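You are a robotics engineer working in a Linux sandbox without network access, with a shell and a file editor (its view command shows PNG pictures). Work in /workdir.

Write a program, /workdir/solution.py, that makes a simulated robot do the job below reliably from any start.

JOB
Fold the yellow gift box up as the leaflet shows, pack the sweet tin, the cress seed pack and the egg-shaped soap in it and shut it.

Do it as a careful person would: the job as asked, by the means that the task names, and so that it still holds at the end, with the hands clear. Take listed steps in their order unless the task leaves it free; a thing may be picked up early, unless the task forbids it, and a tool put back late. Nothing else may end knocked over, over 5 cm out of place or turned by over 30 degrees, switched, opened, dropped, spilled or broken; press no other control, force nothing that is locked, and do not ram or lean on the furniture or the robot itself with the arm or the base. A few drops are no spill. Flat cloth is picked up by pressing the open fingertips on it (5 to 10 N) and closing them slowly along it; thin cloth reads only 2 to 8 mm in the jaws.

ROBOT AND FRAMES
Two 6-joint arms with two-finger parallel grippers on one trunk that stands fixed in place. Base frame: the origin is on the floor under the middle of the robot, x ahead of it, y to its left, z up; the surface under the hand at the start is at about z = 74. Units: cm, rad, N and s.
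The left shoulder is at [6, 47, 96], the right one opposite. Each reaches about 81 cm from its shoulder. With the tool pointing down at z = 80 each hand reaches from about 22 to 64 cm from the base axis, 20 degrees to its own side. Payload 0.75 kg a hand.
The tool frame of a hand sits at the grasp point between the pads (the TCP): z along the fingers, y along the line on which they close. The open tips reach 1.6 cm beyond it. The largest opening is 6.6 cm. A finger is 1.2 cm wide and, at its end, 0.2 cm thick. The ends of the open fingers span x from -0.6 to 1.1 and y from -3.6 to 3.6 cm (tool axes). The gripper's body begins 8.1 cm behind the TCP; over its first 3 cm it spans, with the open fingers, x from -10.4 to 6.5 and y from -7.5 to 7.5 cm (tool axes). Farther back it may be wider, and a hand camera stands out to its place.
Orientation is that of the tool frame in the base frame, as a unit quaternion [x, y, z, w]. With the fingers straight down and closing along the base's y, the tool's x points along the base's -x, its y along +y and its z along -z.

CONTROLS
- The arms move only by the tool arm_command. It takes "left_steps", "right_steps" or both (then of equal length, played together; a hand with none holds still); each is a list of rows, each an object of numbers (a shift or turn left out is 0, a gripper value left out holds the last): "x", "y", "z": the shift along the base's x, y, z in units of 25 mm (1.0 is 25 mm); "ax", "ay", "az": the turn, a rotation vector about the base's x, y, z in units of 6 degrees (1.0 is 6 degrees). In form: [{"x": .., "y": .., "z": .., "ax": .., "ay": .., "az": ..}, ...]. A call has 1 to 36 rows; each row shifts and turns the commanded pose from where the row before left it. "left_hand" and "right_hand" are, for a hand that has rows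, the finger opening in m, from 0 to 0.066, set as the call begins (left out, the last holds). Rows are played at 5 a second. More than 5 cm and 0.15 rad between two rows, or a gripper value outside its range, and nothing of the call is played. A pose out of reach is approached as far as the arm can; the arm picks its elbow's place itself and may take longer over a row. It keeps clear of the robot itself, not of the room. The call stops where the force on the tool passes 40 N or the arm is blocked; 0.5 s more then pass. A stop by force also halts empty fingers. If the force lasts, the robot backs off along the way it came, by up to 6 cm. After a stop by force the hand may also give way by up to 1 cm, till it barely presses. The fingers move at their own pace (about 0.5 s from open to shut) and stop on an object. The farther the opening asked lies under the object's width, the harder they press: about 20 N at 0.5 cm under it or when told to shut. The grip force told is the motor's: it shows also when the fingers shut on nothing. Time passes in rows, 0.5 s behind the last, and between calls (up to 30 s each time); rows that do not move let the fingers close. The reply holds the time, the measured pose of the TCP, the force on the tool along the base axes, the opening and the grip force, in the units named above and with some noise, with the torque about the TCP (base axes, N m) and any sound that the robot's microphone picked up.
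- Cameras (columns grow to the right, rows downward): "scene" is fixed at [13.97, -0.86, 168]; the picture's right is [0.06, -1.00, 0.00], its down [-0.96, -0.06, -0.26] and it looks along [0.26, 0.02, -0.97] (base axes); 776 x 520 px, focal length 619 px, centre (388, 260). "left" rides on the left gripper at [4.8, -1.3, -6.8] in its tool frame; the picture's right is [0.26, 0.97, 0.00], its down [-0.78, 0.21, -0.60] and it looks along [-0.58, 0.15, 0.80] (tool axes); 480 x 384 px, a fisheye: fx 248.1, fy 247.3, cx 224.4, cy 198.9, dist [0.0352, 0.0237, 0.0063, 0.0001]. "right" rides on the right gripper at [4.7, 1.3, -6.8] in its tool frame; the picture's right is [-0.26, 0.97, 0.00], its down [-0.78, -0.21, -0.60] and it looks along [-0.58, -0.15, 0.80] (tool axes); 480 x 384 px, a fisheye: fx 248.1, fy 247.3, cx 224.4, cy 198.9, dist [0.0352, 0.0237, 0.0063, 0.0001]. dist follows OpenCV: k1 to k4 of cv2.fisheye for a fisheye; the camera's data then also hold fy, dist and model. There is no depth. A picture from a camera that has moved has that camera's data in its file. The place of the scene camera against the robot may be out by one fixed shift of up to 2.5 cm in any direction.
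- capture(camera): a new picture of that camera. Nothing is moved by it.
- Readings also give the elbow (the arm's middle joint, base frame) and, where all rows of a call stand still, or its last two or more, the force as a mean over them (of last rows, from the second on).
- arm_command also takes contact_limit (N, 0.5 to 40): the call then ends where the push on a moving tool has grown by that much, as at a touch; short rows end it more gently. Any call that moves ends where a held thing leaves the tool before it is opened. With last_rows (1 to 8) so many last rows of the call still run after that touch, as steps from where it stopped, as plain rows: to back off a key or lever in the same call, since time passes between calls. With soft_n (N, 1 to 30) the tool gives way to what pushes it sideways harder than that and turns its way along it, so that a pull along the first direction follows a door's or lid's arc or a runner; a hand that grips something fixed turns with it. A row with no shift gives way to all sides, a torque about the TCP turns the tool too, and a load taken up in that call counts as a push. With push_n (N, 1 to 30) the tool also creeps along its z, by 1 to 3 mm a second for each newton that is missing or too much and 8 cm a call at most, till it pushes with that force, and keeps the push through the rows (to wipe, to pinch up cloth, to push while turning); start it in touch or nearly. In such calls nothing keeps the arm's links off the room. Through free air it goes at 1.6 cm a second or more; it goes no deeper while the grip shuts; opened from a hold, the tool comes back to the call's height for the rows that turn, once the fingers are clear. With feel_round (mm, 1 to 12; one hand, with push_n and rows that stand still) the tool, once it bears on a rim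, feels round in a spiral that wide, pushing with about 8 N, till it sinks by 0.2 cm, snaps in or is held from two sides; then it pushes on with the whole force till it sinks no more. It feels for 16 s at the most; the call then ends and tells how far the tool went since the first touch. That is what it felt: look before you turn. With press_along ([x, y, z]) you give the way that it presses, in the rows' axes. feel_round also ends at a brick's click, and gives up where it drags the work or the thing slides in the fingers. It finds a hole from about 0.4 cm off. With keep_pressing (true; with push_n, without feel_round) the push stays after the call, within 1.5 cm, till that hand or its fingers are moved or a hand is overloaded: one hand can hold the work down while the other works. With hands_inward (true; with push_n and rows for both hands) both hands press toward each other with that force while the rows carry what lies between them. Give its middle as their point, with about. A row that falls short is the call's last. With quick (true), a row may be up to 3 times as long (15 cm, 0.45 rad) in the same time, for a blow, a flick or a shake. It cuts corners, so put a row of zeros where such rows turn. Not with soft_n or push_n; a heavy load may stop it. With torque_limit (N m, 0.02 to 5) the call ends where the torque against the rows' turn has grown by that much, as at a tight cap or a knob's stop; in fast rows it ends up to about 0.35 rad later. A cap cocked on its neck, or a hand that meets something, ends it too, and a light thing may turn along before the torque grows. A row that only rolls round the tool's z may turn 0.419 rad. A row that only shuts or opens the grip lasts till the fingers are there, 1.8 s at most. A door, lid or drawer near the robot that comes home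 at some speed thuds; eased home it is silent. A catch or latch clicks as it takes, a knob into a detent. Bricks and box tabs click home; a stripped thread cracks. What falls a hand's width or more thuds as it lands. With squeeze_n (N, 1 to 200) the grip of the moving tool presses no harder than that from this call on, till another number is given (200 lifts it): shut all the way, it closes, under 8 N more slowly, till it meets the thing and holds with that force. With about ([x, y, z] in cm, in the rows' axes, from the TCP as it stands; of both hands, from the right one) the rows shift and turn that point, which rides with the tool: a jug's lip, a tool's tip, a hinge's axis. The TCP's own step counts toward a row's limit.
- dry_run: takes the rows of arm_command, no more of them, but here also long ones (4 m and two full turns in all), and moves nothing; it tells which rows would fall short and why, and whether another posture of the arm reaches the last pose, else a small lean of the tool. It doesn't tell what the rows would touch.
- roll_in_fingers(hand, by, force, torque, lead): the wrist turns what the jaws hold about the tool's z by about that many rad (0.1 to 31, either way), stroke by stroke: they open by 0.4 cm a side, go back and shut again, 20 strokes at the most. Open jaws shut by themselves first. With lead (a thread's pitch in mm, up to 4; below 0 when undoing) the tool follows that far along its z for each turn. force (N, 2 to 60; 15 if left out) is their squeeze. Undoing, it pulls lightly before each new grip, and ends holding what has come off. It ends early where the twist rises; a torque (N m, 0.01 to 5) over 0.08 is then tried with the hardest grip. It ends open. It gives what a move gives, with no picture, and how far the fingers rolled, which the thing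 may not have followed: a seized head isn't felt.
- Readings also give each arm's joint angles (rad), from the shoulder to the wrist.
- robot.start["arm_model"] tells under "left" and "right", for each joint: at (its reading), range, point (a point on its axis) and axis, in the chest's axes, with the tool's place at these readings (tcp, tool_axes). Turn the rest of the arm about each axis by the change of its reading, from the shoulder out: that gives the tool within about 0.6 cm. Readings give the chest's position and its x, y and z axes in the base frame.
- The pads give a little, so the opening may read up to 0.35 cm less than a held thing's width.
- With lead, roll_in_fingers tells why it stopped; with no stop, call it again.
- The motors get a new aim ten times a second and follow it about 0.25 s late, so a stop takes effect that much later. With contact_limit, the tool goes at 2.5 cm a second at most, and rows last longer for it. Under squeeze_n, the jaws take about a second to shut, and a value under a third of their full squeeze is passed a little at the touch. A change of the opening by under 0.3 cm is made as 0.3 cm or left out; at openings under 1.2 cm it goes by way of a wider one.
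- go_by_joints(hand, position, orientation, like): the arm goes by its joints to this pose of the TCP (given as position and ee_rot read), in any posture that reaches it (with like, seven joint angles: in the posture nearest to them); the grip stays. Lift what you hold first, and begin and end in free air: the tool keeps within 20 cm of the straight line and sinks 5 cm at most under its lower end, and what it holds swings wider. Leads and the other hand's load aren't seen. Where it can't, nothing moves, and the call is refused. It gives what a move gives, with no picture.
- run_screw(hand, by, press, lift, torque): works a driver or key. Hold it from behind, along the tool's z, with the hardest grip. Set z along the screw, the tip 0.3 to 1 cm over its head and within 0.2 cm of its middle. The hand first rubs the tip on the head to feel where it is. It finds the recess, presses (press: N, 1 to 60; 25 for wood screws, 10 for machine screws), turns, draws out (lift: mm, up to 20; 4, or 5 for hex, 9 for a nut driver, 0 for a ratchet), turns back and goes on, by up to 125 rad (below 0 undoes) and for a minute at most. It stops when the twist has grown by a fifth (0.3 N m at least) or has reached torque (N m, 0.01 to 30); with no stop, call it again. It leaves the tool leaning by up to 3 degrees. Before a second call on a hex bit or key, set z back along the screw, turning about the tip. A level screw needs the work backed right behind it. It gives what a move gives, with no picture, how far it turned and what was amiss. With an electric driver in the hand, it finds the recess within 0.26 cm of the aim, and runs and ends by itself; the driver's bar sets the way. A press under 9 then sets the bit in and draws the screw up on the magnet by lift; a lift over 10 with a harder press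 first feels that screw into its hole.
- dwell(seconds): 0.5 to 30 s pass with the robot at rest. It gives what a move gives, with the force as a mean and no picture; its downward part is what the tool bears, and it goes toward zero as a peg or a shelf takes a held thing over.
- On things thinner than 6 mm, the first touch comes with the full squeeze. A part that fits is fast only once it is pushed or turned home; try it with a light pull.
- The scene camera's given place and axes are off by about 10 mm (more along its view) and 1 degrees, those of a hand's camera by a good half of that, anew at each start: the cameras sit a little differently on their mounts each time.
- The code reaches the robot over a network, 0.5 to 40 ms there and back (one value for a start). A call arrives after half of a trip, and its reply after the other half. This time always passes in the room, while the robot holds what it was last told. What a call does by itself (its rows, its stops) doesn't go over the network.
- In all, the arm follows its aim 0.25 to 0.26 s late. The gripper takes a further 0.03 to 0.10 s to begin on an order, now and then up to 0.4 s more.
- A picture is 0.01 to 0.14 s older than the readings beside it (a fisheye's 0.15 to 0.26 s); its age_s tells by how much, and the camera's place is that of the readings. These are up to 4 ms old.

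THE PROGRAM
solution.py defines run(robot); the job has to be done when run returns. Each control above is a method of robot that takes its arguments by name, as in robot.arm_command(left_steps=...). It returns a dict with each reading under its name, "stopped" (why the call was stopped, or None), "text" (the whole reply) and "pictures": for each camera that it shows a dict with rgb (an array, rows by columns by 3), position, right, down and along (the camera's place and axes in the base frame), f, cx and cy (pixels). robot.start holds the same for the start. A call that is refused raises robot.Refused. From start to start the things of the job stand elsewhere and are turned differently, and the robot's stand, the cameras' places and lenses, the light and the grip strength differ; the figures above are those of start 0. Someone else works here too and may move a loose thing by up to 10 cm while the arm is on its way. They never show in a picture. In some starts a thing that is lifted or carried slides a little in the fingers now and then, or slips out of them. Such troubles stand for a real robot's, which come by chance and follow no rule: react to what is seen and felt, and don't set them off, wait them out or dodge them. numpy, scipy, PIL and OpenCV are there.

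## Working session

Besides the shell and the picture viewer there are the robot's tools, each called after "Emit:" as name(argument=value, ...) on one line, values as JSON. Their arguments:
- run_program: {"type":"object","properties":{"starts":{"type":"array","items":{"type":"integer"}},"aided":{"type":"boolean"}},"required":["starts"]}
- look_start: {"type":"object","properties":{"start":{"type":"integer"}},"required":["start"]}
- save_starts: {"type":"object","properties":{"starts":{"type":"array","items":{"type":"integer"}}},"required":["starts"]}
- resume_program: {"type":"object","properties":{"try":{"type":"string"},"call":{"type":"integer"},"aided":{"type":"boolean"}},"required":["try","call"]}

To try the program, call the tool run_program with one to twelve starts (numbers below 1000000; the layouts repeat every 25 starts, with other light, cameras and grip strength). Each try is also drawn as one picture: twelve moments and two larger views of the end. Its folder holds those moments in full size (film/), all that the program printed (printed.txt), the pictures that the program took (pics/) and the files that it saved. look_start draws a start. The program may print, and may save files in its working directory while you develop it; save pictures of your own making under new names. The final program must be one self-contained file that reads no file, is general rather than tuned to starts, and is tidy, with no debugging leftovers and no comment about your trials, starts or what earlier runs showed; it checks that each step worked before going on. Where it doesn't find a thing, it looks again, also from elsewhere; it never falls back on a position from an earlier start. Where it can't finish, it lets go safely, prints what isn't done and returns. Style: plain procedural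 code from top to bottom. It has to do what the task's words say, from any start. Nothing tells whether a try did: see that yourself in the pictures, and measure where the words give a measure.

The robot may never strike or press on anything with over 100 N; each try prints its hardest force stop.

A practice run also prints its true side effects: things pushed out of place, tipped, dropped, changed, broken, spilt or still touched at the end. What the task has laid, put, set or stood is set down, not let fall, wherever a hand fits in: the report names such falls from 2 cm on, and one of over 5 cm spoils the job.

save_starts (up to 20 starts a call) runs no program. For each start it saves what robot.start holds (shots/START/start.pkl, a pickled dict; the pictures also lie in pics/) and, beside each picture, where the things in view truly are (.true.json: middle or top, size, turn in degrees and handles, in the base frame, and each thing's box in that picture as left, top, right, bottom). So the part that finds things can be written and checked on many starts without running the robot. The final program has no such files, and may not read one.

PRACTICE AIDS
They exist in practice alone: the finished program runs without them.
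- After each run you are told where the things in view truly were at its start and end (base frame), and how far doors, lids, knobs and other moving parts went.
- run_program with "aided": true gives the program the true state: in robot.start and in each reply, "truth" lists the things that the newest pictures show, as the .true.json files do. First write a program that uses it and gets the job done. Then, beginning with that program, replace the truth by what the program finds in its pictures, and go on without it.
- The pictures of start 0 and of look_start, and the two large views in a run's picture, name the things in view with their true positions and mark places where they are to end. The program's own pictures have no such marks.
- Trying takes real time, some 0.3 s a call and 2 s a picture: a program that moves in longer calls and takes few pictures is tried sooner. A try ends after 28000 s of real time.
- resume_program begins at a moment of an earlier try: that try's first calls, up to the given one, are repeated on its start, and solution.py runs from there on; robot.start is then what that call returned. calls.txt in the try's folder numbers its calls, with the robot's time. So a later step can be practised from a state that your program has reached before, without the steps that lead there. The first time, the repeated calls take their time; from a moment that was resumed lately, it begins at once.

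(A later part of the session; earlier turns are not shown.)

Emit:
resume_program(try="030_start17", call=79, aided=true)

```text
start 17: the program ran to its end; ended at 158 s after 55 calls; force stops 0; side effects: gift box back is still touched; picture: runs/033_start17/film.png
truly, at the start (base frame, cm): yellow gift box middle [36.4, -0.5, 74.1], turned -85.0 degrees; sweet tin middle [39.4, 26.7, 74.9], turned -29.0 degrees; yellow gift box inside top [36.8, -0.5, 74.2], turned -85.0 degrees; cress seed pack middle [31.3, 20.9, 74.9], turned 175.0 degrees; egg-shaped soap middle [64.7, -22.3, 74.9], turned 48.0 degrees; yellow gift box left inner wall middle [34.9, 16.2, 74.1], turned to -0.0 degrees (shut 90.0, open 0.0); yellow gift box left wall top middle [35.1, 13.5, 74.1], turned to -0.0 degrees (shut 90.0, open 0.0); yellow gift box left outer wall middle [35.4, 10.7, 74.1], turned to -0.0 degrees (shut 90.0, open 0.0); yellow gift box left front ear middle [27.9, 9.3, 74.1], turned to -0.0 degrees (shut 90.0, open 0.0); yellow gift box left back ear middle [42.9, 10.7, 74.1], turned to 0.0 degrees (shut 90.0, open 0.0); yellow gift box right front ear middle [29.8, -11.7, 74.1], turned to -0.0 degrees (shut 90.0, open 0.0); yellow gift box front wall middle [28.7, -1.2, 74.1], turned to 0.0 degrees (shut 90.0, open 0.0); yellow gift box right outer wall middle [37.4, -11.6, 74.1], turned to -0.0 degrees (shut 90.0, open 0.0); yellow gift box right wall top middle [37.6, -14.5, 74.1], turned to -0.0 degrees (shut 90.0, open 0.0); yellow gift box right inner wall middle [37.9, -17.2, 74.1], turned to -0.0 degrees (shut 90.0, open 0.0); yellow gift box left lid wing middle [50.9, 10.5, 74.1], turned to 0.0 degrees (shut 90.0, open 0.0)
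truly, at the end (base frame, cm): yellow gift box middle [37.9, 0.2, 74.1], turned -85.0 degrees; sweet tin middle [39.4, 26.7, 74.9], turned -29.0 degrees; yellow gift box inside top [38.3, 0.3, 74.2], turned -85.0 degrees; cress seed pack middle [30.9, 21.6, 74.9], turned -177.0 degrees; egg-shaped soap middle [64.7, -22.3, 74.9], turned 48.0 degrees; yellow gift box right inner wall middle [38.6, -7.8, 76.9], turned to 99.5 degrees (shut 90.0, open 0.0); yellow gift box right outer wall middle [38.7, -8.3, 76.7], turned to 89.5 degrees (shut 90.0, open 0.0); yellow gift box right wall top middle [38.7, -8.1, 79.3], turned to 79.6 degrees (shut 90.0, open 0.0); yellow gift box right front ear middle [35.6, -8.3, 76.7], turned to 89.6 degrees (shut 90.0, open 0.0); yellow gift box left back ear middle [42.1, 11.2, 76.5], turned to 0.8 degrees (shut 90.0, open 0.0); yellow gift box right back ear middle [41.5, -7.8, 76.5], turned to 89.5 degrees (shut 90.0, open 0.0); yellow gift box left lid wing middle [42.1, 10.3, 84.4], turned to 0.2 degrees (shut 90.0, open 0.0); yellow gift box left outer wall middle [37.0, 11.4, 74.1], turned to 0.9 degrees (shut 90.0, open 0.0); yellow gift box back wall middle [43.0, 0.7, 76.7], turned to 90.8 degrees (shut 90.0, open 0.0); yellow gift box left wall top middle [36.7, 14.2, 74.2], turned to 1.2 degrees (shut 90.0, open 0.0); yellow gift box right lid wing middle [43.7, -9.0, 84.4], turned to 0.4 degrees (shut 90.0, open 0.0)
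truly, parts that move: yellow gift box left inner wall turns from 90 (shut) to 0 (open) degrees: -0 at the start, -0 to 2.5 on the way, 1.3 at the end; yellow gift box left wall top turns from 90 (shut) to 0 (open) degrees: -0 at the start, -0 to 3 on the way, 1.2 at the end; yellow gift box left outer wall turns from 90 (shut) to 0 (open) degrees: -0 at the start, -0 to 2.2 on the way, 0.9 at the end; yellow gift box left front ear turns from 90 (shut) to 0 (open) degrees: -0 at the start, -16.5 to -0 on the way, -16.5 at the end; yellow gift box left back ear turns from 90 (shut) to 0 (open) degrees: 0 at the start, 0 to 0.9 on the way, 0.8 at the end; yellow gift box right front ear turns from 90 (shut) to 0 (open) degrees: -0 at the start, -16.5 to 172 on the way, 89.6 at the end; yellow gift box front wall turns from 90 (shut) to 0 (open) degrees: 0 at the start, 0 to 91.8 on the way, 86.7 at the end; yellow gift box right outer wall turns from 90 (shut) to 0 (open) degrees: -0 at the start, -0 to 90.6 on the way, 89.5 at the end
82 rfe start (39.3, 1.1, 74.2, -78.0, 1) rfe=-8 rwt=1
84 rfe e45 (39.4, 1.0, 74.2, -76.0, 1) rfe=47
86 rfe e125 (39.4, 1.0, 74.2, -77.0, 1) F=86 rfe=123
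89 rfe squeezed o0.36 f33.1 (39.3, 1.0, 74.2, -77.0, 1) F=92 rfe=172
91 rfe rest (39.3, 1.0, 74.2, -77.0, 1) rfe=93
93 turned (37.7, -0.1, 74.5, -86.0, 3) B=87 low=1
95 rolled (37.6, 0.0, 76.1, -86.0, 9) B=86 low=2 lwt=3
98 under (37.6, 0.1, 76.1, -86.0, 9) liw=2
101 down (37.8, 0.2, 74.1, -86.0, 0) B=91 liw=1 low=1 lwt=1 riw=7 row=11 rwt=7
103 a33 (37.9, 0.2, 74.1, -85.0, 0) riw=9 row=22 rwt=9
105 a61 (37.9, 0.2, 74.1, -85.0, 0) riw=7 row=54 rwt=8
107 a90 (37.9, 0.2, 74.1, -85.0, 0) riw=8 row=91 rwt=10
109 r55 (37.8, 0.2, 74.1, -85.0, 0) riw=12 rwt=45
111 r100 (37.8, 0.2, 74.1, -85.0, 0) riw=10 rwt=88
113 r115 o4.05 f0.2 (37.8, 0.2, 74.1, -85.0, 0) F=87 riw=12 rwt=102
115 r132 o3.36 f0.4 (37.8, 0.2, 74.1, -85.0, 0) riw=27 rwt=103
117 r148 o2.58 f0.7 [l err [-0.3  0.4 -0.3]] (37.9, 0.4, 74.1, -86.0, 0) riw=46 rwt=103
119 r162 o1.74 f2.3 [l err [-0.3  0.4 -0.3]] (38.0, 0.4, 74.1, -85.0, 0) riw=58 rwt=103
121 t0 o0.53 f32.9 [l err [-0.3  0.4 -0.3]] [r err [-0.3  0.1  0.5]] (38.0, 0.4, 74.1, -85.0, 0) rbe=90 rfe=90 riw=107 row=90 rwt=74
123 t7 o0.63 f33.3 [l err [-0.3  0.4 -0.3]] [r err [-0.4  0.1  0.5]] (38.0, 0.4, 74.1, -85.0, 0) riw=113 rwt=67
125 t14 o1.01 f33.9 [l err [-0.3  0.4 -0.3]] [r err [-0.5  0.2  0.6]] (38.0, 0.4, 74.1, -85.0, 0) riw=123 rwt=52
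127 t7 o0.63 f32.9 (37.9, 0.2, 74.1, -85.0, 0) riw=111 rwt=69
129 t0 o0.53 f32.4 (37.9, 0.2, 74.1, -85.0, 0) riw=104 rwt=77
131 t-4 o0.55 f33.0 (37.9, 0.2, 74.1, -85.0, 0) riw=100 rwt=80
133 open (37.9, 0.2, 74.1, -85.0, 0) riw=100 row=90
134 end (37.9, 0.2, 74.1, -85.0, 0) 
..
```

```bash
cd /workdir; ls; ls src runs | head -100
```

```text
fit.pkl
geo.py
kin.py
log.pkl
mk.py
mock.py
mos.py
pic.py
pics
runs
shots
solution.py
src
start0
t1.py
t10.py
t11.py
t12.py
t13.py
t14.py
t2.py
t3.py
t4.py
t5.py
t6.py
t7.py
t8.py
t9.py
tips.py
view.py
runs:
002_start1
004_start17
005_start17
006_start17
007_start17
008_start17
009_start17
010_start17
011_start17
012_start17
013_start17
014_start17
015_start17
016_start17
017_start17
018_start17
019_start17
020_start17
021_start17
022_start17
023_start17
024_start17
025_start17
026_start17
027_start17
028_start17
029_start17
030_start17
031_start17
032_start17
033_start17

src:
base0.py
base1.py
box.py
chk.py
e2.py
e3.py
e4.py
e5.py
e6.py
e7.py
f1.py
f2.py
f3.py
f4.py
f5.py
g1.py
g2.py
g3.py
g4.py
g5.py
g6.py
g7.py
lib.py
```

```bash
cd /workdir; cat kin.py; cat src/base1.py; cat src/box.py; cat mk.py
```

```text
import numpy as np
from scipy.spatial.transform import Rotation as Rot
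SG={'left':-1,'right':1}
def rx(a): c,s=np.cos(a),np.sin(a); return np.array([[1,0,0],[0,c,-s],[0,s,c]])
def ry(a): c,s=np.cos(a),np.sin(a); return np.array([[c,0,s],[0,1,0],[-s,0,c]])
def rz(a): c,s=np.cos(a),np.sin(a); return np.array([[c,-s,0],[s,c,0],[0,0,1]])
RT=np.array([[0,0,1.],[0,1,0],[-1,0,0]])
def chain(h,q):
    s=SG[h]; S=np.array([6,-47.*s,96]); R1=rz(s*q[0]); R2=R1@ry(q[1]); E=S+R2@[5.955,0,30]; R3=R2@ry(q[2]-np.pi/2); Wp=E+R3[:,0]*30
    R4=R3@rx(s*q[3]); R5=R4@ry(q[4]); R=R5@rx(s*q[5])@RT
    return Wp+R[:,2]*19.974,R,np.array([S,S,E,Wp,Wp,Wp]),np.array([s*R1[:,2],R1[:,1],R1[:,1],s*R3[:,0],R4[:,1],s*R5[:,0]])
def fk(h,q): return chain(h,q)[:2]
def ik(h,p,R):
    s=SG[h]; d=p-R[:,2]*19.974-[6,-47.*s,96]; q1=s*np.arctan2(d[1],d[0]); r=np.hypot(d[0],d[1]); L=np.linalg.norm(d); a=np.hypot(30,5.955); o=np.arctan2(5.955,30)
    q2=np.arctan2(r,d[2])-np.arccos(np.clip((a*a+L*L-900)/(2*a*L),-1,1))-o
    q3=np.pi-np.arccos(np.clip((a*a+900-L*L)/(60*a),-1,1))+o
    M=(rz(s*q1)@ry(q2+q3-np.pi/2)).T@R@RT.T
    return np.array([q1,q2,q3,s*np.arctan2(M[1,0],-M[2,0]),np.arccos(np.clip(M[0,0],-1,1)),s*np.arctan2(M[0,1],M[0,2])])
def grav(h,q):
    p,R,P,A=chain(h,q); S,E,Wp=P[0],P[2],P[3]
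    ms=[(0.79,S+(E-S)*.69,2),(0.32,E+(Wp-E)*.35,3),(0.41,E+(Wp-E)*.84,4),(0.115,Wp+R[:,2]*4.7,5),(0.42,Wp+R[:,2]*9.4-R[:,0]*3.4,6),(0.17,Wp+R[:,2]*15.4,6)]
    t=np.zeros(6)
    for m,c,n in ms:
        for j in range(n): t[j]+=A[j]@np.cross((c-P[j])/100,[0,0,-9.81*m])
    return t
import cv2, pickle, time
np.set_printoptions(precision=2,suppress=True,linewidth=200)
HANDS=('left','right')
S={}
LOG=[]
SAG=np.array([0,3,3,15,15,0])/1000
STICK=np.array([4,11,7.5,2.5,2,5])/1000
DQ={'left':np.radians([2.48,0.8,-0.82,-6.04,-0.69,1.47]),'right':np.radians([-0.84,-0.01,-0.13,1.02,1.12,-2.66])}
DOWN=np.diag([-1.,1,-1])
RESUME=None
def unit(v):
    v=np.asarray(v,float); return v/np.linalg.norm(v)
def raw(h):
    r=S['r']; return np.array(r[h+'_position'],float), Rot.from_quat(r[h+'_ee_rot']).as_matrix()
def read(h): return fk(h,ik(h,*raw(h))+DQ[h])
def init(robot):
    S['robot']=robot; S['r']=robot.start; S['n']=0
    if RESUME: S.update(pickle.loads(RESUME)); return
    S['cmd']={h:(raw(h)[0]+[0,0,.9],DOWN) for h in HANDS}
    S['aim']={h:read(h) for h in HANDS}
    S['fr']={h:np.zeros(6) for h in HANDS}
    S['open']={h:6.6 for h in HANDS}
def slim(r): return {k:v for k,v in r.items() if k not in('pictures','text','truth')}
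def state(): return pickle.dumps({k:(slim(v) if k=='r' else v) for k,v in S.items() if k not in('robot','T')})
def frame(z,x):
    z=unit(z); x=np.asarray(x,float); x=unit(x-z*(x@z)); return np.stack([x,np.cross(z,x),z],1)
def interp(a,b,n):
    rv=Rot.from_matrix(b[1]@a[1].T).as_rotvec()
    return [(a[0]+(b[0]-a[0])*t, Rot.from_rotvec(rv*t).as_matrix()@a[1]) for t in np.arange(1,n+1)/n]
def nrows(a,b,step,turn=0.115):
    return max(1,int(np.ceil(max(np.linalg.norm(b[0]-a[0])/step, Rot.from_matrix(b[1]@a[1].T).magnitude()/turn))))
COMP=np.array([12,3.5,3.5,13,15,45])/1000
def motor(h,q):
    p,R,P,A=chain(h,q); F=S.setdefault('load',{}).get(h,np.zeros(3))
    return fk(h,q-SAG*grav(h,q)+STICK*S['fr'][h]+COMP*(np.cross(A,(p+1.6*R[:,2]-P)/100)@F))
def play(paths,grip=None,free=(),load=None,**kw):
    n=max(len(p) for p in paths.values())
    paths={h:list(p)+[p[-1]]*(n-len(p)) for h,p in paths.items()}
    if type(S["robot"]).__name__=="R":
        for i in range(n): check({h:paths[h][i] if h in paths else S['aim'][h] for h in HANDS},{**S['open'],**(grip or {})})
        if WORST: print('   CHK',S['n']+1,WORST); WORST.clear()
    for i in range(0,n,36):
        a=dict(kw)
        for h,p in paths.items():
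            rows=[]
            for g in p[i:i+36]:
                q=ik(h,*g); S['fr'][h]=np.clip(S['fr'][h]+(q-ik(h,*S['aim'][h]))/.003,-1,1); S['aim'][h]=g
                if load is not None: F=S.setdefault('load',{}).get(h,np.zeros(3)); S['load'][h]=F+np.clip(load-F,-4,4)
                m=motor(h,q-DQ[h]); c=S['cmd'][h]; d=(m[0]-c[0])/2.5; w=Rot.from_matrix(m[1]@c[1].T).as_rotvec()
                w*=min(1,.148/(np.linalg.norm(w)+1e-9))
                rows.append(dict(zip(('x','y','z','ax','ay','az'),map(float,(*d,*np.degrees(w)/6))))); S['cmd'][h]=(m[0],Rot.from_rotvec(w).as_matrix()@c[1])
            a[h+'_steps']=rows
            if grip and h in grip and i==0: a[h+'_hand']=grip[h]/100; S['open'][h]=grip[h]
        r=S['r']=S['robot'].arm_command(**a); S['n']+=1
        extra=[l for l in r['text'].split('\n') if l and not l.startswith(('stops so','time','left_','right_','left joints','right joints','chest'))]
        if extra: print('  >>',S['n'],extra)
        if r['stopped'] or 'reach' in r['text']:
            for h in paths: S['fr'][h]*=0; S['load'][h]=np.zeros(3); S['cmd'][h]=motor(h,ik(h,*raw(h))); S['aim'][h]=read(h)
        elif i+36>=n:
            for h in free: S['cmd'][h]=interp(S['cmd'][h],motor(h,ik(h,*raw(h))),3)[0]
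        LOG.append(dict(n=S['n'],poses={h:(*read(h),S['r'][h+'_width']) for h in HANDS},state=state()))
        if r['stopped']: break
    return r
def go(step=3.0,grip=None,free=True,kw={},**goals):
    goals={h:(g if isinstance(g,list) else [g]) for h,g in goals.items()}
    m=max(len(g) for g in goals.values()); paths={h:[] for h in goals}; at=dict(S['aim'])
    for k in range(m):
        G={h:g[min(k,len(g)-1)] for h,g in goals.items()}; G={h:(np.asarray(g[0],float),g[1]) for h,g in G.items()}
        V={}
        for h,g in G.items():
            V[h]=[at[h],g]
            if Rot.from_matrix(g[1]@at[h][1].T).magnitude()>1:
                qa,qb=ik(h,*at[h]),ik(h,*g); V[h]=[(at[h][0]+(g[0]-at[h][0])*t,fk(h,qa+(qb-qa)*t)[1]) for t in np.linspace(0,1,5)]
        n=max((len(v)-1)*max(nrows(a,b,step) for a,b in zip(v,v[1:])) for v in V.values())
        if max(map(len,V.values()))>2: n+=-n%4
        for h,v in V.items():
            for a,b in zip(v,v[1:]): paths[h]+=interp(a,b,n//(len(v)-1))
            at[h]=G[h]
    return play(paths,grip,list(goals) if free is True else (free or ()),**kw)
SHORT={'front wall':'F','back wall':'B','lid':'lid','tuck flap':'tuck'}
def snap(tag='',cam='scene',track=True,**expect):
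    r=S['robot'].capture(camera=cam); S['n']+=1
    T={t['name']:t for t in r.get('truth',[])}
    b=T.get('yellow gift box')
    if b and track:
        S['O']=np.array([*b['centre'][:2],74.0]); S['B']=rz(np.radians(b['yaw']))
    S['T']=T
    A={SHORT.get(n[16:]) or ''.join(w[0] for w in n[16:].split()):t['now'] for n,t in sorted(T.items()) if 'now' in t}
    old=dict(S.setdefault('A',{})); S['A'].update(A)
    if type(S["robot"]).__name__=="R":
        S['A'].update(expect); c=boxcheck(S['A'])
        if c: print('   BOX',tag,c)
    LOG.append(dict(n=S['n'],poses={h:(*read(h),S['r'][h+'_width']) for h in HANDS},state=state(),cam=cam,tag=tag,truth=T,pic=r['pictures'][cam],r=slim(S['r'])))
    if tag: (st if S.get("verbose") else lambda s:print(S["n"],s))(f"{tag} {(*b['centre'],b['yaw'],b['tilt']) if b else ''} "+' '.join(f"{k}={v:.0f}" for k,v in A.items() if abs(v-old.get(k,0))>.7 or k in expect))
    return r['pictures'][cam]
def W(u,v,w): return S['O']+S['B']@np.array([u,v,w],float)
def D(u,v,w): return S['B']@np.array([u,v,w],float)
def loc(p): return S['B'].T@(p-S['O'])
def tip(uvw,R,y=0,x=.3): return W(*uvw)-R@[x,y,1.6],R
def tipnow(h,y=0,x=.3):
    p,R=read(h); return loc(p+R@[x,y,1.6])
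def st(tag=''):
    print(S['n'],tag,*[f"| {h[0]} {tipnow(h,S.get('y',{}).get(h,0))} F{np.round(S['B'].T@S['r'][h+'_wrist_force']).astype(int)} w{S['r'][h+'_width']}" for h in HANDS])
def sind(a): return np.sin(np.radians(a))
def cosd(a): return np.cos(np.radians(a))
def run(robot):
    init(robot)
    try: main(robot)
    except SystemExit as e: print(e)
    finally: pickle.dump(LOG,open('log.pkl','wb')); print('.'*2 )
def wait(t): S['r']=S['robot'].dwell(seconds=t); S['n']+=1
def mirrored(half): return list(half)+[(-u,v) for u,v in half[::-1] if u]
PANELS={'base':(None,None,0,mirrored([(8.56,-5.11),(8.56,5.11)])),
 'F':('base',(0,-1),5.11,mirrored([(0,-9.15),(.55,-9.3),(.93,-9.7),(1.06,-10.21),(8.34,-10.21),(8.34,-5.11)])),
 'B':('base',(0,1),5.11,mirrored([(8.34,5.11),(8.34,10.29)])),
 'lid':('B',(0,1),10.29,mirrored([(7.79,10.29),(7.79,20.26)])),
 'tuck':('lid',(0,1),20.26,mirrored([(7.33,20.26),(7.33,22.8),(7.1,23.75),(6.65,24.35),(6.0,24.8),(5.1,24.97)]))}
for n,s in (('l',-1),('r',1)):
    m=lambda P,t=1:[(s*u,t*v) for u,v in P][::s*t]
    ear=[(8.34,5.3),(12.6,5.3),(12.97,5.7),(12.95,8.65),(10.7,9.97),(8.34,10.05)]
    PANELS[n+'fe']=('F',(s,0),8.34,m(ear,-1)); PANELS[n+'be']=('B',(s,0),8.34,m(ear))
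    PANELS[n+'ow']=('base',(s,0),8.56,m([(8.56,-5.13),(13.77,-5.13),(13.77,5.13),(8.56,5.13)]))
    PANELS[n+'wt']=(n+'ow',(s,0),13.77,m([(13.77,-4.85),(14.25,-4.85),(14.25,4.85),(13.77,4.85)]))
    PANELS[n+'iw']=(n+'wt',(s,0),14.25,m([(14.25,-4.85),(19.27,-4.57),(19.27,4.57),(14.25,4.85)]))
    PANELS[n+'lw']=('lid',(s,0),7.79,m([(7.79,10.4),(9.2,11.05),(10.7,12.5),(12.0,14.5),(12.1,15.3),(12.1,18.35),(7.79,19.9)]))
def folded(A):
    T={}
    for n,(par,nv,d,P) in PANELS.items():
        if par is None: T[n]=(np.eye(3),np.array([0,0,.1])); continue
        o=np.array([*nv,0.]); R=Rot.from_rotvec(np.cross(o,[0,0,1.])*np.radians(A.get(n,0))).as_matrix(); Rp,tp=T[par]
        T[n]=(Rp@R,tp+Rp@(o*d-R@o*d))
    return {n:np.c_[PANELS[n][3],np.zeros(len(PANELS[n][3]))]@R.T+t for n,(R,t) in T.items()},T
import sys,pickle,glob
# mk.py exp.py [run call]
src=open('kin.py').read()+open('src/base1.py').read()+open('src/box.py').read()+open('src/chk.py').read()
if len(sys.argv)>2:
    d=glob.glob(f'runs/{int(sys.argv[2]):03d}_*')[0]
    L=pickle.load(open(d+'/log.pkl','rb')); e=[e for e in L if e['n']==int(sys.argv[3])][0]
    src+=f"RESUME={e['state']!r}\n"; print(d)
for f in sys.argv[1].split(','): src+=open(f'src/{f}.py').read()
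open('solution.py','w').write(src); compile(src,'s','exec')
```

```bash
cd /workdir; for f in lib g2 g3 g4 g5 g7; do echo "#### $f"; cat src/$f.py; done
```

```text
#### lib
HAND={-1:'left',1:'right'}
def mv(s,goals,step=3.0,grip=None,free=0,**kw): return go(step=step,grip=None if grip is None else {HAND[s]:grip},free=free,kw=kw,**{HAND[s]:goals})
def lean(s,t,back=0,x=(0,1,0)): return frame(D(-s*sind(t)*cosd(back),sind(back),-cosd(t)*cosd(back)),D(*x))
def flat(s,t=40): return lean(s,t,x=(s,0,0))
def up(s,dw=3,du=0,dv=0):
    p,R=S['aim'][HAND[s]]; return (p+D(s*du,dv,dw),R)
def hold(s,u,v=0,t=40,o=6.6,via=()):
    R=flat(s,t); mv(s,[*via,tip((s*u,v,2),R)],grip=o,free=True); mv(s,tip((s*u,v,-.7),R),step=.6)
def drag(s,x,y,yaw=-90):
    O=np.array([x,y,74.]); B=rz(np.radians(yaw)); p,R=S['aim'][HAND[s]]; T=B@S['B'].T
    mv(s,(O+T@(p-S['O']),T@R),step=.7); S['O'],S['B']=O,B
def low(R,o=6.6): return -o/2*np.sign(R[2,1])
def scoop(s,R,edge,d,depth=2.6,via=()):
    e=np.array([*edge,0.]); d=np.array([*d,0.]); y=low(R); S['y']={HAND[s]:y}; Z=np.array([0,0,1.])
    mv(s,[*via,tip(e-d*1.3+Z*4,R,y),tip(e-d*1.3+Z*1.2,R,y)],grip=6.6,free=True)
    mv(s,[tip(e-d*.8-Z*.1,R,y),tip(e+d*depth-Z*.15,R,y)],step=.4)
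    return y
def point(uvw,R,z): return W(*uvw)-R@[.25,0,z],R
def turned(axis,deg,R): return Rot.from_rotvec(D(*axis)*np.radians(deg)).as_matrix()@R
def pry(s,edge,d,n,L,x,A=45,tilt=6,side=0,pre=1.3,press=.35,via=(),step=.5,roll=0,tag='pry',**expect):
    e=np.array([*edge,0.]); d=unit([*d,0.]); n=np.array([*n,0.]); Z=np.array([0,0,1.])
    R=turned(d,side,frame(D(*(d*sind(tilt)-Z*cosd(tilt))),D(*(np.array(x)-d*(d@x))))); y=low(R); S['y']={HAND[s]:y}
    cx=.3-(.6*np.sign(R[2,0]) if side else 0)
    mv(s,[*via,tip(e-d*.9+Z*4,R,y,cx),tip(e-d*.9+Z*1,R,y,cx)],grip=6.6,free=True)
    mv(s,[tip(e-d*.8-Z*press,R,y,cx),tip(e+d*pre-Z*press,R,y,cx)],step=.4); print('   at edge',tipnow(HAND[s],y,cx)-e)
    mv(s,[tip(e-n*L+Rot.from_rotvec(np.cross(n,Z)*np.radians(a)).apply(n*L+d*pre),turned(np.cross(n,Z),a*roll,R),y,cx) for a in np.linspace(0,A,7)[1:]],step=step)
    print('   lifted',tipnow(HAND[s],y,cx)-e); snap(tag,cam=HAND[s],track=0,**expect)
    p,R=S['aim'][HAND[s]]; mv(s,[(p+D(*(-d*3+Z*1.5)),R),(p+D(*(-d*3+Z*5)),R)]); snap(tag+' rest',cam=HAND[s])
def pry(s,edge,d,n,L,x,A=45,tilt=4,side=0,sq=4,sq2=None,press=.4,rel=0,via=(),step=1.2,roll=0,gap=.55,back=.8,key='F'):
    h=HAND[s]; e=np.array([*edge,0.]); d=unit([*d,0.]); n=np.array([*n,0.]); Z=np.array([0,0,1.])
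    R=turned(d,side,frame(D(*(d*sind(tilt)-Z*cosd(tilt))),D(*(np.array(x)-d*(d@x))))); y=low(R)
    cx=.3-(.6*np.sign(R[2,0]) if side else 0); T=[]
    def say():
        t=tipnow(h,np.sign(y)*S['r'][h+'_width']/2,cx)-e; T.append(f"d{t@d:.2f} w{t[2]:.2f} o{S['r'][h+'_width']} f{S['r'][h+'_finger_force']} Fz{S['r'][h+'_wrist_force'][2]:.0f} |")
    mv(s,[*via,tip(e-d*gap+Z*3,R,y,cx),tip(e-d*gap+Z*1,R,y,cx)],grip=6.6,free=True)
    mv(s,[tip(e-d*gap-Z*press,R,y,cx)],step=.4); say()
    mv(s,[tip(e-d*gap+Z*(rel-press),R,y,cx)]*8,grip=0,squeeze_n=sq); say()
    mv(s,[tip(e-n*L+Rot.from_rotvec(np.cross(n,Z)*np.radians(a)).apply(n*L-d*gap),turned(np.cross(n,Z),a*roll,R),y,cx) for a in np.linspace(0,A,int(np.radians(A)*L/step)+2)[1:]],step=5,squeeze_n=sq2 or sq); say()
    p,R=S['aim'][h]; mv(s,[(p,R),(p+D(*(-d*3+Z*1.5)),R),(p+D(*(-d*3+Z*4)),R)],grip=6.6); print('   ',*T); snap(f'pry t{tilt} sq{sq} st{step}',cam=h,**{key:0})
    return sum(S['A'].get(k,0) for k in {'F':['F'],'B':['B','lid'],'row':['row','rwt','riw'],'low':['low','lwt','liw']}.get(key,[key]))>2
def pry(s,edge,d,n,L,x,A=45,tilt=4,side=0,sq=3,pre=.6,via=(),step=1.2,roll=0,gap=.45,key='F'):
    h=HAND[s]; e=np.array([*edge,0.]); d=unit([*d,0.]); n=np.array([*n,0.]); Z=np.array([0,0,1.])
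    R=turned(d,side,frame(D(*(d*sind(tilt)-Z*cosd(tilt))),D(*(np.array(x)-d*(d@x))))); y=low(R)
    cx=.3-(.6*np.sign(R[2,0]) if side else 0); T=[]
    def say():
        t=tipnow(h,np.sign(y)*S['r'][h+'_width']/2,cx)-e; T.append(f"d{t@d:.2f} w{t[2]:.2f} o{S['r'][h+'_width']} f{S['r'][h+'_finger_force']} |")
    mv(s,[*via,tip(e-d*gap+Z*3,R,y,cx),tip(e-d*gap+Z*1,R,y,cx)],grip=6.6,free=True)
    mv(s,[tip(e-d*gap-Z*.5,R,y,cx)],step=.4); say()
    mv(s,[tip(e-d*gap-Z*.5,R,y,cx)]*4+[tip(e-d*gap+Z*.1,R,y,cx)],step=.06,grip=0,squeeze_n=sq); say()
    mv(s,[tip(e-n*L+Rot.from_rotvec(np.cross(n,Z)*np.radians(a)).apply(n*L+d*(pre-gap))+Z*.1,turned(np.cross(n,Z),a*roll,R),y,cx) for a in np.linspace(0,A,int(np.radians(A)*L/step)+2)],step=5); say()
    p,R=S['aim'][h]; mv(s,[(p,R),(p+D(*(-d*3+Z*1.5)),R),(p+D(*(-d*3+Z*4)),R)],grip=6.6); print('   ',*T); snap(f'pry t{tilt} sq{sq} pre{pre} st{step}',cam=h,**{key:0})
    return sum(S['A'].get(k,0) for k in {'F':['F'],'B':['B','lid'],'row':['row','rwt','riw'],'low':['low','lwt','liw']}.get(key,[key]))>2
def unload(s):
    if S.get('load',{}).get(HAND[s],np.zeros(3)).any(): mv(s,[S['aim'][HAND[s]]]*3+[up(s,.5)],load=np.zeros(3))
def hold(s,u,v=0,t=38,o=6.6,via=(),f=13):
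    unload(s); R=flat(s,t); mv(s,[*via,tip((s*u,v,2.5),R),tip((s*u,v,1.2),R)],grip=o,free=True); mv(s,tip((s*u,v,.4),R),step=.4); mv(s,[S['aim'][HAND[s]]]*4,load=np.array([0,0,-f]))
def drag(s,x,y,yaw=-90):
    O=np.array([x,y,74.]); B=rz(np.radians(yaw)); p,R=S['aim'][HAND[s]]; T=B@S['B'].T; g=O+T@(p-S['O'])
    mv(s,(g,T@R),step=.7,load=[0,0,-10]+unit(g-p)*4); mv(s,[(g,T@R)],load=np.array([0,0,-13])); S['O'],S['B']=O,B
def about(pose,o,axis,deg):
    T=Rot.from_rotvec(D(*axis)*np.radians(deg)).as_matrix(); c=W(*o); return c+T@(pose[0]-c),T@pose[1]
def ff(s): return f"o{S['r'][HAND[s]+'_width']} f{S['r'][HAND[s]+'_finger_force']}"
def raise_wall(s,t,A=55):
    k='FB'[t>0]; h=HAND[s]
    R=turned((-s*cosd(42),0,sind(42)),s*t*17,lean(s,42,x=(0,-1,0))); y=low(R,3); v=t*7.2
    mv(s,[up(s,2,2),tip((s*14,v,5),R,y),tip((s*13.8,v,1.2),R,y)],grip=3,free=True,squeeze_n=200)
    mv(s,[tip((s*13.6,v,.5),R,y),tip((s*10.7,v,.55),R,y)],step=.5); S['y']={h:y}; st()
    p=S['aim'][h]; mv(s,[p]*2,grip=0); snap('pinched '+ff(s),cam=h,track=0)
    for a0,a in ((0,25),(25,A)):
        mv(s,[about(p,(0,t*5.11,.1),(t,0,0),b) for b in np.linspace(a0,a,6)],step=1); snap(f'a{a} '+ff(s),cam=h,track=0,**{k:a})
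    mv(s,[about(p,(0,t*5.11,.1),(t,0,0),b) for b in np.linspace(A,23,6)])
    p,R=S['aim'][h]; mv(s,[(p,R)]*2+[(p-R[:,2]*5,R)],grip=3.5); snap('out',**{k:27})
def on(panel,A,uv,phi,flip=1,w=0):
    R,t=folded(A)[1][panel]; z=np.array([-cosd(phi),-sind(phi),0]); y=np.array([0,0,flip*1.])
    return tip(R@[*uv,w]+t,S['B']@R@np.stack([np.cross(y,z),y,z],1))
def back(p,d): return p[0]-p[1][:,2]*d,p[1]
def unload(s):
    F=S.get('load',{}).get(HAND[s],np.zeros(3))
    if F.any(): mv(s,[S['aim'][HAND[s]]]*int(abs(F).max()/4)+[up(s,.5)],load=np.zeros(3))
MOCK=lambda:type(S['robot']).__name__=='R'
def need(k,lo,hi=999):
    if not MOCK() and not lo<=S['A'][k]<=hi: raise SystemExit(f'need {k}')
_snap=snap
def snap(tag='',*a,**k):
    for h in HANDS:
        e=(read(h)[0]-S['aim'][h][0])@S['B']
        if np.linalg.norm(e)>.6: tag+=f' [{h[0]} err {e.round(1)}]'
    return _snap(tag,*a,**k)
#### g2
def on(panel,A,uv,phi,flip=1,w=0):
    s=np.sign(uv[0]); R,t=folded(A)[1][panel]; z=np.array([-s*cosd(phi),-sind(phi),0]); y=np.array([0,0,flip*s*1.])
    return tip(R@[*uv,w]+t,S['B']@R@np.stack([np.cross(y,z),y,z],1))
def pinch_ear(t,phi=35,w=.5):
    k='FB'[t>0]; e='r'+k.lower()+'e'
    at=lambda a,b:on(e,{k:a,e:b},(10.0,t*7.2),t*phi)
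    R=at(0,52)[1]; y=low(R,3); v=t*7.2
    mv(1,[up(1,2,2),tip((14,v,5),R,y),tip((14,v,w+.7),R,y)],grip=3,free=True,squeeze_n=200)
    mv(1,[tip((13.8,v,w),R,y),tip((10.7,v,w),R,y)],step=.5)
    return at
def carry(s,O,yaw,extra=lambda p:p):
    B=rz(np.radians(yaw)); p,R=S['aim'][HAND[s]]; T=B@S['B'].T; g=O+T@(p-S['O']); S['O'],S['B']=np.array(O,float),B
    return g,T@R
def sweep(s,t,h0,r=3.6,tilt=55,a0=-25,hs=None,o=6,u0=8.34,tag='',**ex):
    R=flat(s,tilt); y=o/2*np.sign(R[:,1]@D(0,-t,0))
    e=lambda a,r=r,h=h0:tip((s*(u0+r*cosd(a)+.3*sind(a)),t*(5.11-r*sind(a)+.3*cosd(a)),h),R,y)
    mv(s,[back(e(a0),6),e(a0)],grip=o); snap(tag+' start',track=0)
    for a,b in ((a0,45),(45,125)):
        mv(s,[e(x) for x in np.linspace(a,b,7)],step=1); snap(f'{tag} e{b}',cam=HAND[s],track=0)
    p=tip((s*(u0-1.9),t*5.0,hs or h0),R); mv(s,[p],step=.6); mv(s,[p]*3,grip=0); snap(tag+' squeezed '+ff(s),cam=HAND[s],track=0)
    mv(s,[p]*2+[back(p,7)],grip=6.6); snap(tag+' rest',cam=HAND[s],**ex)
def stage1():
    hold(-1,4,3,via=[up(-1)]); snap('a'); drag(-1,29,-3); snap('dragged')
    for p in [dict(sq=2,pre=.6),dict(sq=2,pre=1),dict(sq=3,pre=.6),dict(sq=1.2,pre=.8)]*2:
        if pry(1,(12.97,7.2),(-1,0),(1,0),4.63,(0,-1,0),A=40,key='rbe',step=.6,**p) or type(S['robot']).__name__=='R': break
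    snap('pried')
    at=pinch_ear(1); mv(1,[at(0,52)]*3,grip=0); snap('pinched '+ff(1),cam='right',track=0,rbe=52)
    unload(-1); g=tip((-6.6,5.11,3.3),flat(-1,62))
    mv(-1,[up(-1,2),up(-1,6,7),back(g,10)],grip=4,free=True)
    mv(1,[at(a,np.interp(a,[0,40,75,93],[52,50,18,-5])) for a in np.linspace(0,93,16)],step=1); snap('raised '+ff(1),B=90,rbe=0); st()
    g=tip((-6.6,5.11,3.3),flat(-1,62)); mv(-1,[back(g,7),g],step=1.5); snap('around'); mv(-1,[g]*3,grip=0); snap('handover '+ff(-1))
    p=S['aim']['right']; mv(1,[p,p,back(p,6)],grip=3); snap('released'); st()
    mv(-1,carry(-1,[38,-1,74],-90),step=1); mv(-1,[S['aim']['left']]*2,load=np.array([0,0,-6])); snap('carried'); st()
def stage2():
    sweep(1,1,3.2,tilt=64,a0=0,tag='rbe',rbe=90)
def main(robot):
    stage1(); stage2()
#### g3
def roll(s,deg,u=15):
    """holder s rolls the box so that the other side rises"""
    o=(s*u,0,0); p=about(S['aim'][HAND[s]],o,(0,1,0),s*deg); S['O'],S['B']=about((S['O'],S['B']),o,(0,1,0),s*deg); return p
def stage3():
    mv(-1,carry(-1,[39,1,74],-78),step=1,load=np.zeros(3)); snap('turned')
    mv(-1,roll(-1,10),step=.6,load=np.zeros(3)); snap('rolled',track=0)
    at=lambda a,e=None:on('rfe',dict(F=a,rfe=np.interp(a,[0,40,70,95],[38,30,5,-8]) if e is None else e),(10,-7.6),-23)
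    p=at(0); mv(1,[(p[0]+D(7,0,4),p[1]),(p[0]+D(4,0,-.3),p[1])],grip=6.6); mv(1,p,step=1); snap('under',cam='right',track=0)
    mv(1,[p]*3,grip=0); snap('pinched '+ff(1),track=0,rfe=38)
    for a,b in ((0,50),(50,100)): mv(1,[at(x) for x in np.linspace(a,b,9)],step=1); snap(f'f{b} '+ff(1),track=0,F=b,rfe=0)
    mv(1,[at(x,0) for x in np.linspace(100,80,3)]); p=at(80,0); mv(1,[p]*2+[back(p,6)],grip=5); snap('out',track=0,F=48)
    mv(-1,roll(-1,-10),step=.6); mv(-1,[S['aim']['left']]*2,load=np.array([0,0,-6])); snap('down')
    def at(a,r=4.0,u=2.3): return tip((u,-5.11-r*cosd(a)-.6,.25+r*sind(a)),lean(1,12,back=np.interp(a,[20,110],[26,12]),x=(1,0,0)))
    arc=lambda a,b:[at(x) for x in np.linspace(a,b,8)]
    mv(1,[at(65,8),at(40,6),at(22,4.5),at(22)],grip=0)
    for a,b in ((22,80),(80,147)): mv(1,arc(a,b),step=1.5); snap(f'b{b}',cam='right',track=0,F=b)
    mv(1,[at(150)]*6,load=np.array([0,0,-14])); snap('pressed',cam='right',F=150,track=0); unload(1)
    mv(1,arc(140,60)+[at(70,9)]); snap('rest',F=84)
    sweep(1,-1,1.2,r=4.0,tilt=50,a0=-10,hs=1.8,tag='rfe',rfe=90)
def main(robot):
    stage3()
#### g4
def stage4():
    def at(a,r=4.2,u=2.3,dw=0):
        v,w=(-5.1*cosd(a),5.1*sind(a)-.9) if a<90 else (-r*cosd(a),r*sind(a))
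        return tip((u,-5.11+v-.6+np.interp(a,[40,90,125,150],[0,1.2,1.5,.6]),.15+w+dw),lean(1,12,back=14,x=(1,0,0)))
    arc=lambda a,b:[at(x) for x in np.linspace(a,b,8)]
    mv(1,[at(35,dw=5),at(30)],grip=0,free=True)
    for a,b in ((30,90),(90,120),(120,147)): mv(1,arc(a,b),step=1.5); snap(f'b{b}',cam='right',track=0,F=b)
    mv(1,[at(152)]*20,load=np.array([0,0,-26])); snap('pressed',cam='right',F=150,track=0); st(); unload(1)
    mv(1,arc(140,50)+[at(50,dw=4)]); snap('rest',F=84)
    sweep(1,-1,1.4,r=4.0,tilt=50,a0=-35,hs=1.8,tag='rfe',rfe=90)
def main(robot):
    stage4()
#### g5
def side(s,rollu=15,rolldeg=7):
    h=HAND[s]; k='lr'[s>0]
    def at(al,rel,tilt,o,bk=0,push=0,b=3.7):
        wt=min(rel*.7,max(90,rel/2))
        Rm,t=folded({k+'ow':al,k+'wt':wt,k+'iw':rel-wt})[1][k+'iw']; c=Rm@[s*(14.25+b),-.3,-.1]+t
        R=lean(s,tilt,back=bk,x=(0,-1,0)); return tip(c-[s*push,0,0],R,o/2*np.sign(R[:,1]@D(-s,0,1)))
    R=lean(s,49,x=(0,-1,0)); P=[tip((s*23,-.3,7),R),tip((s*21,-.3,1.3),R),tip((s*17.9,-.3,1.3),R)]
    mv(-s,roll(-s,rolldeg,rollu),step=.6,load=np.zeros(3)); snap('rolled',track=0)
    mv(s,P[:2],grip=0,free=True); mv(s,P[2],step=1); snap('under',cam=h,track=0)
    mv(-s,roll(-s,-rolldeg,rollu),step=.6); mv(-s,[S['aim'][HAND[-s]]]*4,load=np.array([0,0,-15])); snap('down',track=0)
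    R=lean(s,49,x=(0,-1,0))
    def edge(a,o): return tip((s*(8.56+10.65*cosd(a)-.85),-.3,10.65*sind(a)-2.05),R,o/2*np.sign(R[2,1]))
    mv(s,[edge(a,0) for a in (19,26,33)]); snap('a33',cam=h,track=0,**{k+'ow':33})
    mv(s,[edge(a,5) for a in (47,47,54,61)],grip=5); snap('a61',cam=h,track=0,**{k+'ow':60})
    mv(s,[at(a,20,t,5,b=2.9) for a,t in ((60,45),(70,37),(80,28),(90,20))],step=1.5); snap('a90',track=0,**{k+'ow':90})
    B=lambda r:np.interp(r,[20,100,180],[2.9,3.8,3.6])
    for r0,r1 in((20,55),(55,100)):
        mv(s,[at(90,r,np.interp(r,[20,50],[20,12]),5,min(31,(r-20)*.8),.5,B(r)) for r in np.linspace(r0,r1,6)],step=1.5); snap(f'r{r1}',track=0,**{k+'wt':r1/2,k+'iw':r1/2})
    for r,t in ((115,8),(132,4),(148,0),(162,0)):
        o=B(r)*sind(180-r)+.6
        mv(s,[at(90,r,t,o,31,0,B(r))],grip=o,step=1); snap(f'r{r} '+ff(s),cam=h,track=0,**{k+'wt':r/2,k+'iw':r/2})
    for t in (0,7,14,7,0,-4):
        mv(s,[tip((s*8.2,-.3,1.7),lean(s,t,back=31,x=(0,-1,0)))]*2,grip=0); snap(f't{t} '+ff(s),cam=h,track=0,**{k+'wt':90,k+'iw':90})
def main(robot):
    side(1)
    p=S['aim']['right']; mv(1,[p]*3,grip=3); snap('open',cam='right'); snap('end')
#### g7
def main(robot):
    mv(1,[S['aim']['right']]*4,load=np.zeros(3))
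    sweep(1,-1,1.4,r=4.0,tilt=50,a0=-30,hs=1.8,tag='rfe',rfe=90); need('rfe',80)
    mv(-1,carry(-1,[38,0,74],-85),step=1,load=np.zeros(3)); snap('turned')
    side(1)
    p=S['aim']['right']; mv(1,[p]*3,grip=3); snap('open',cam='right'); snap('end')
```

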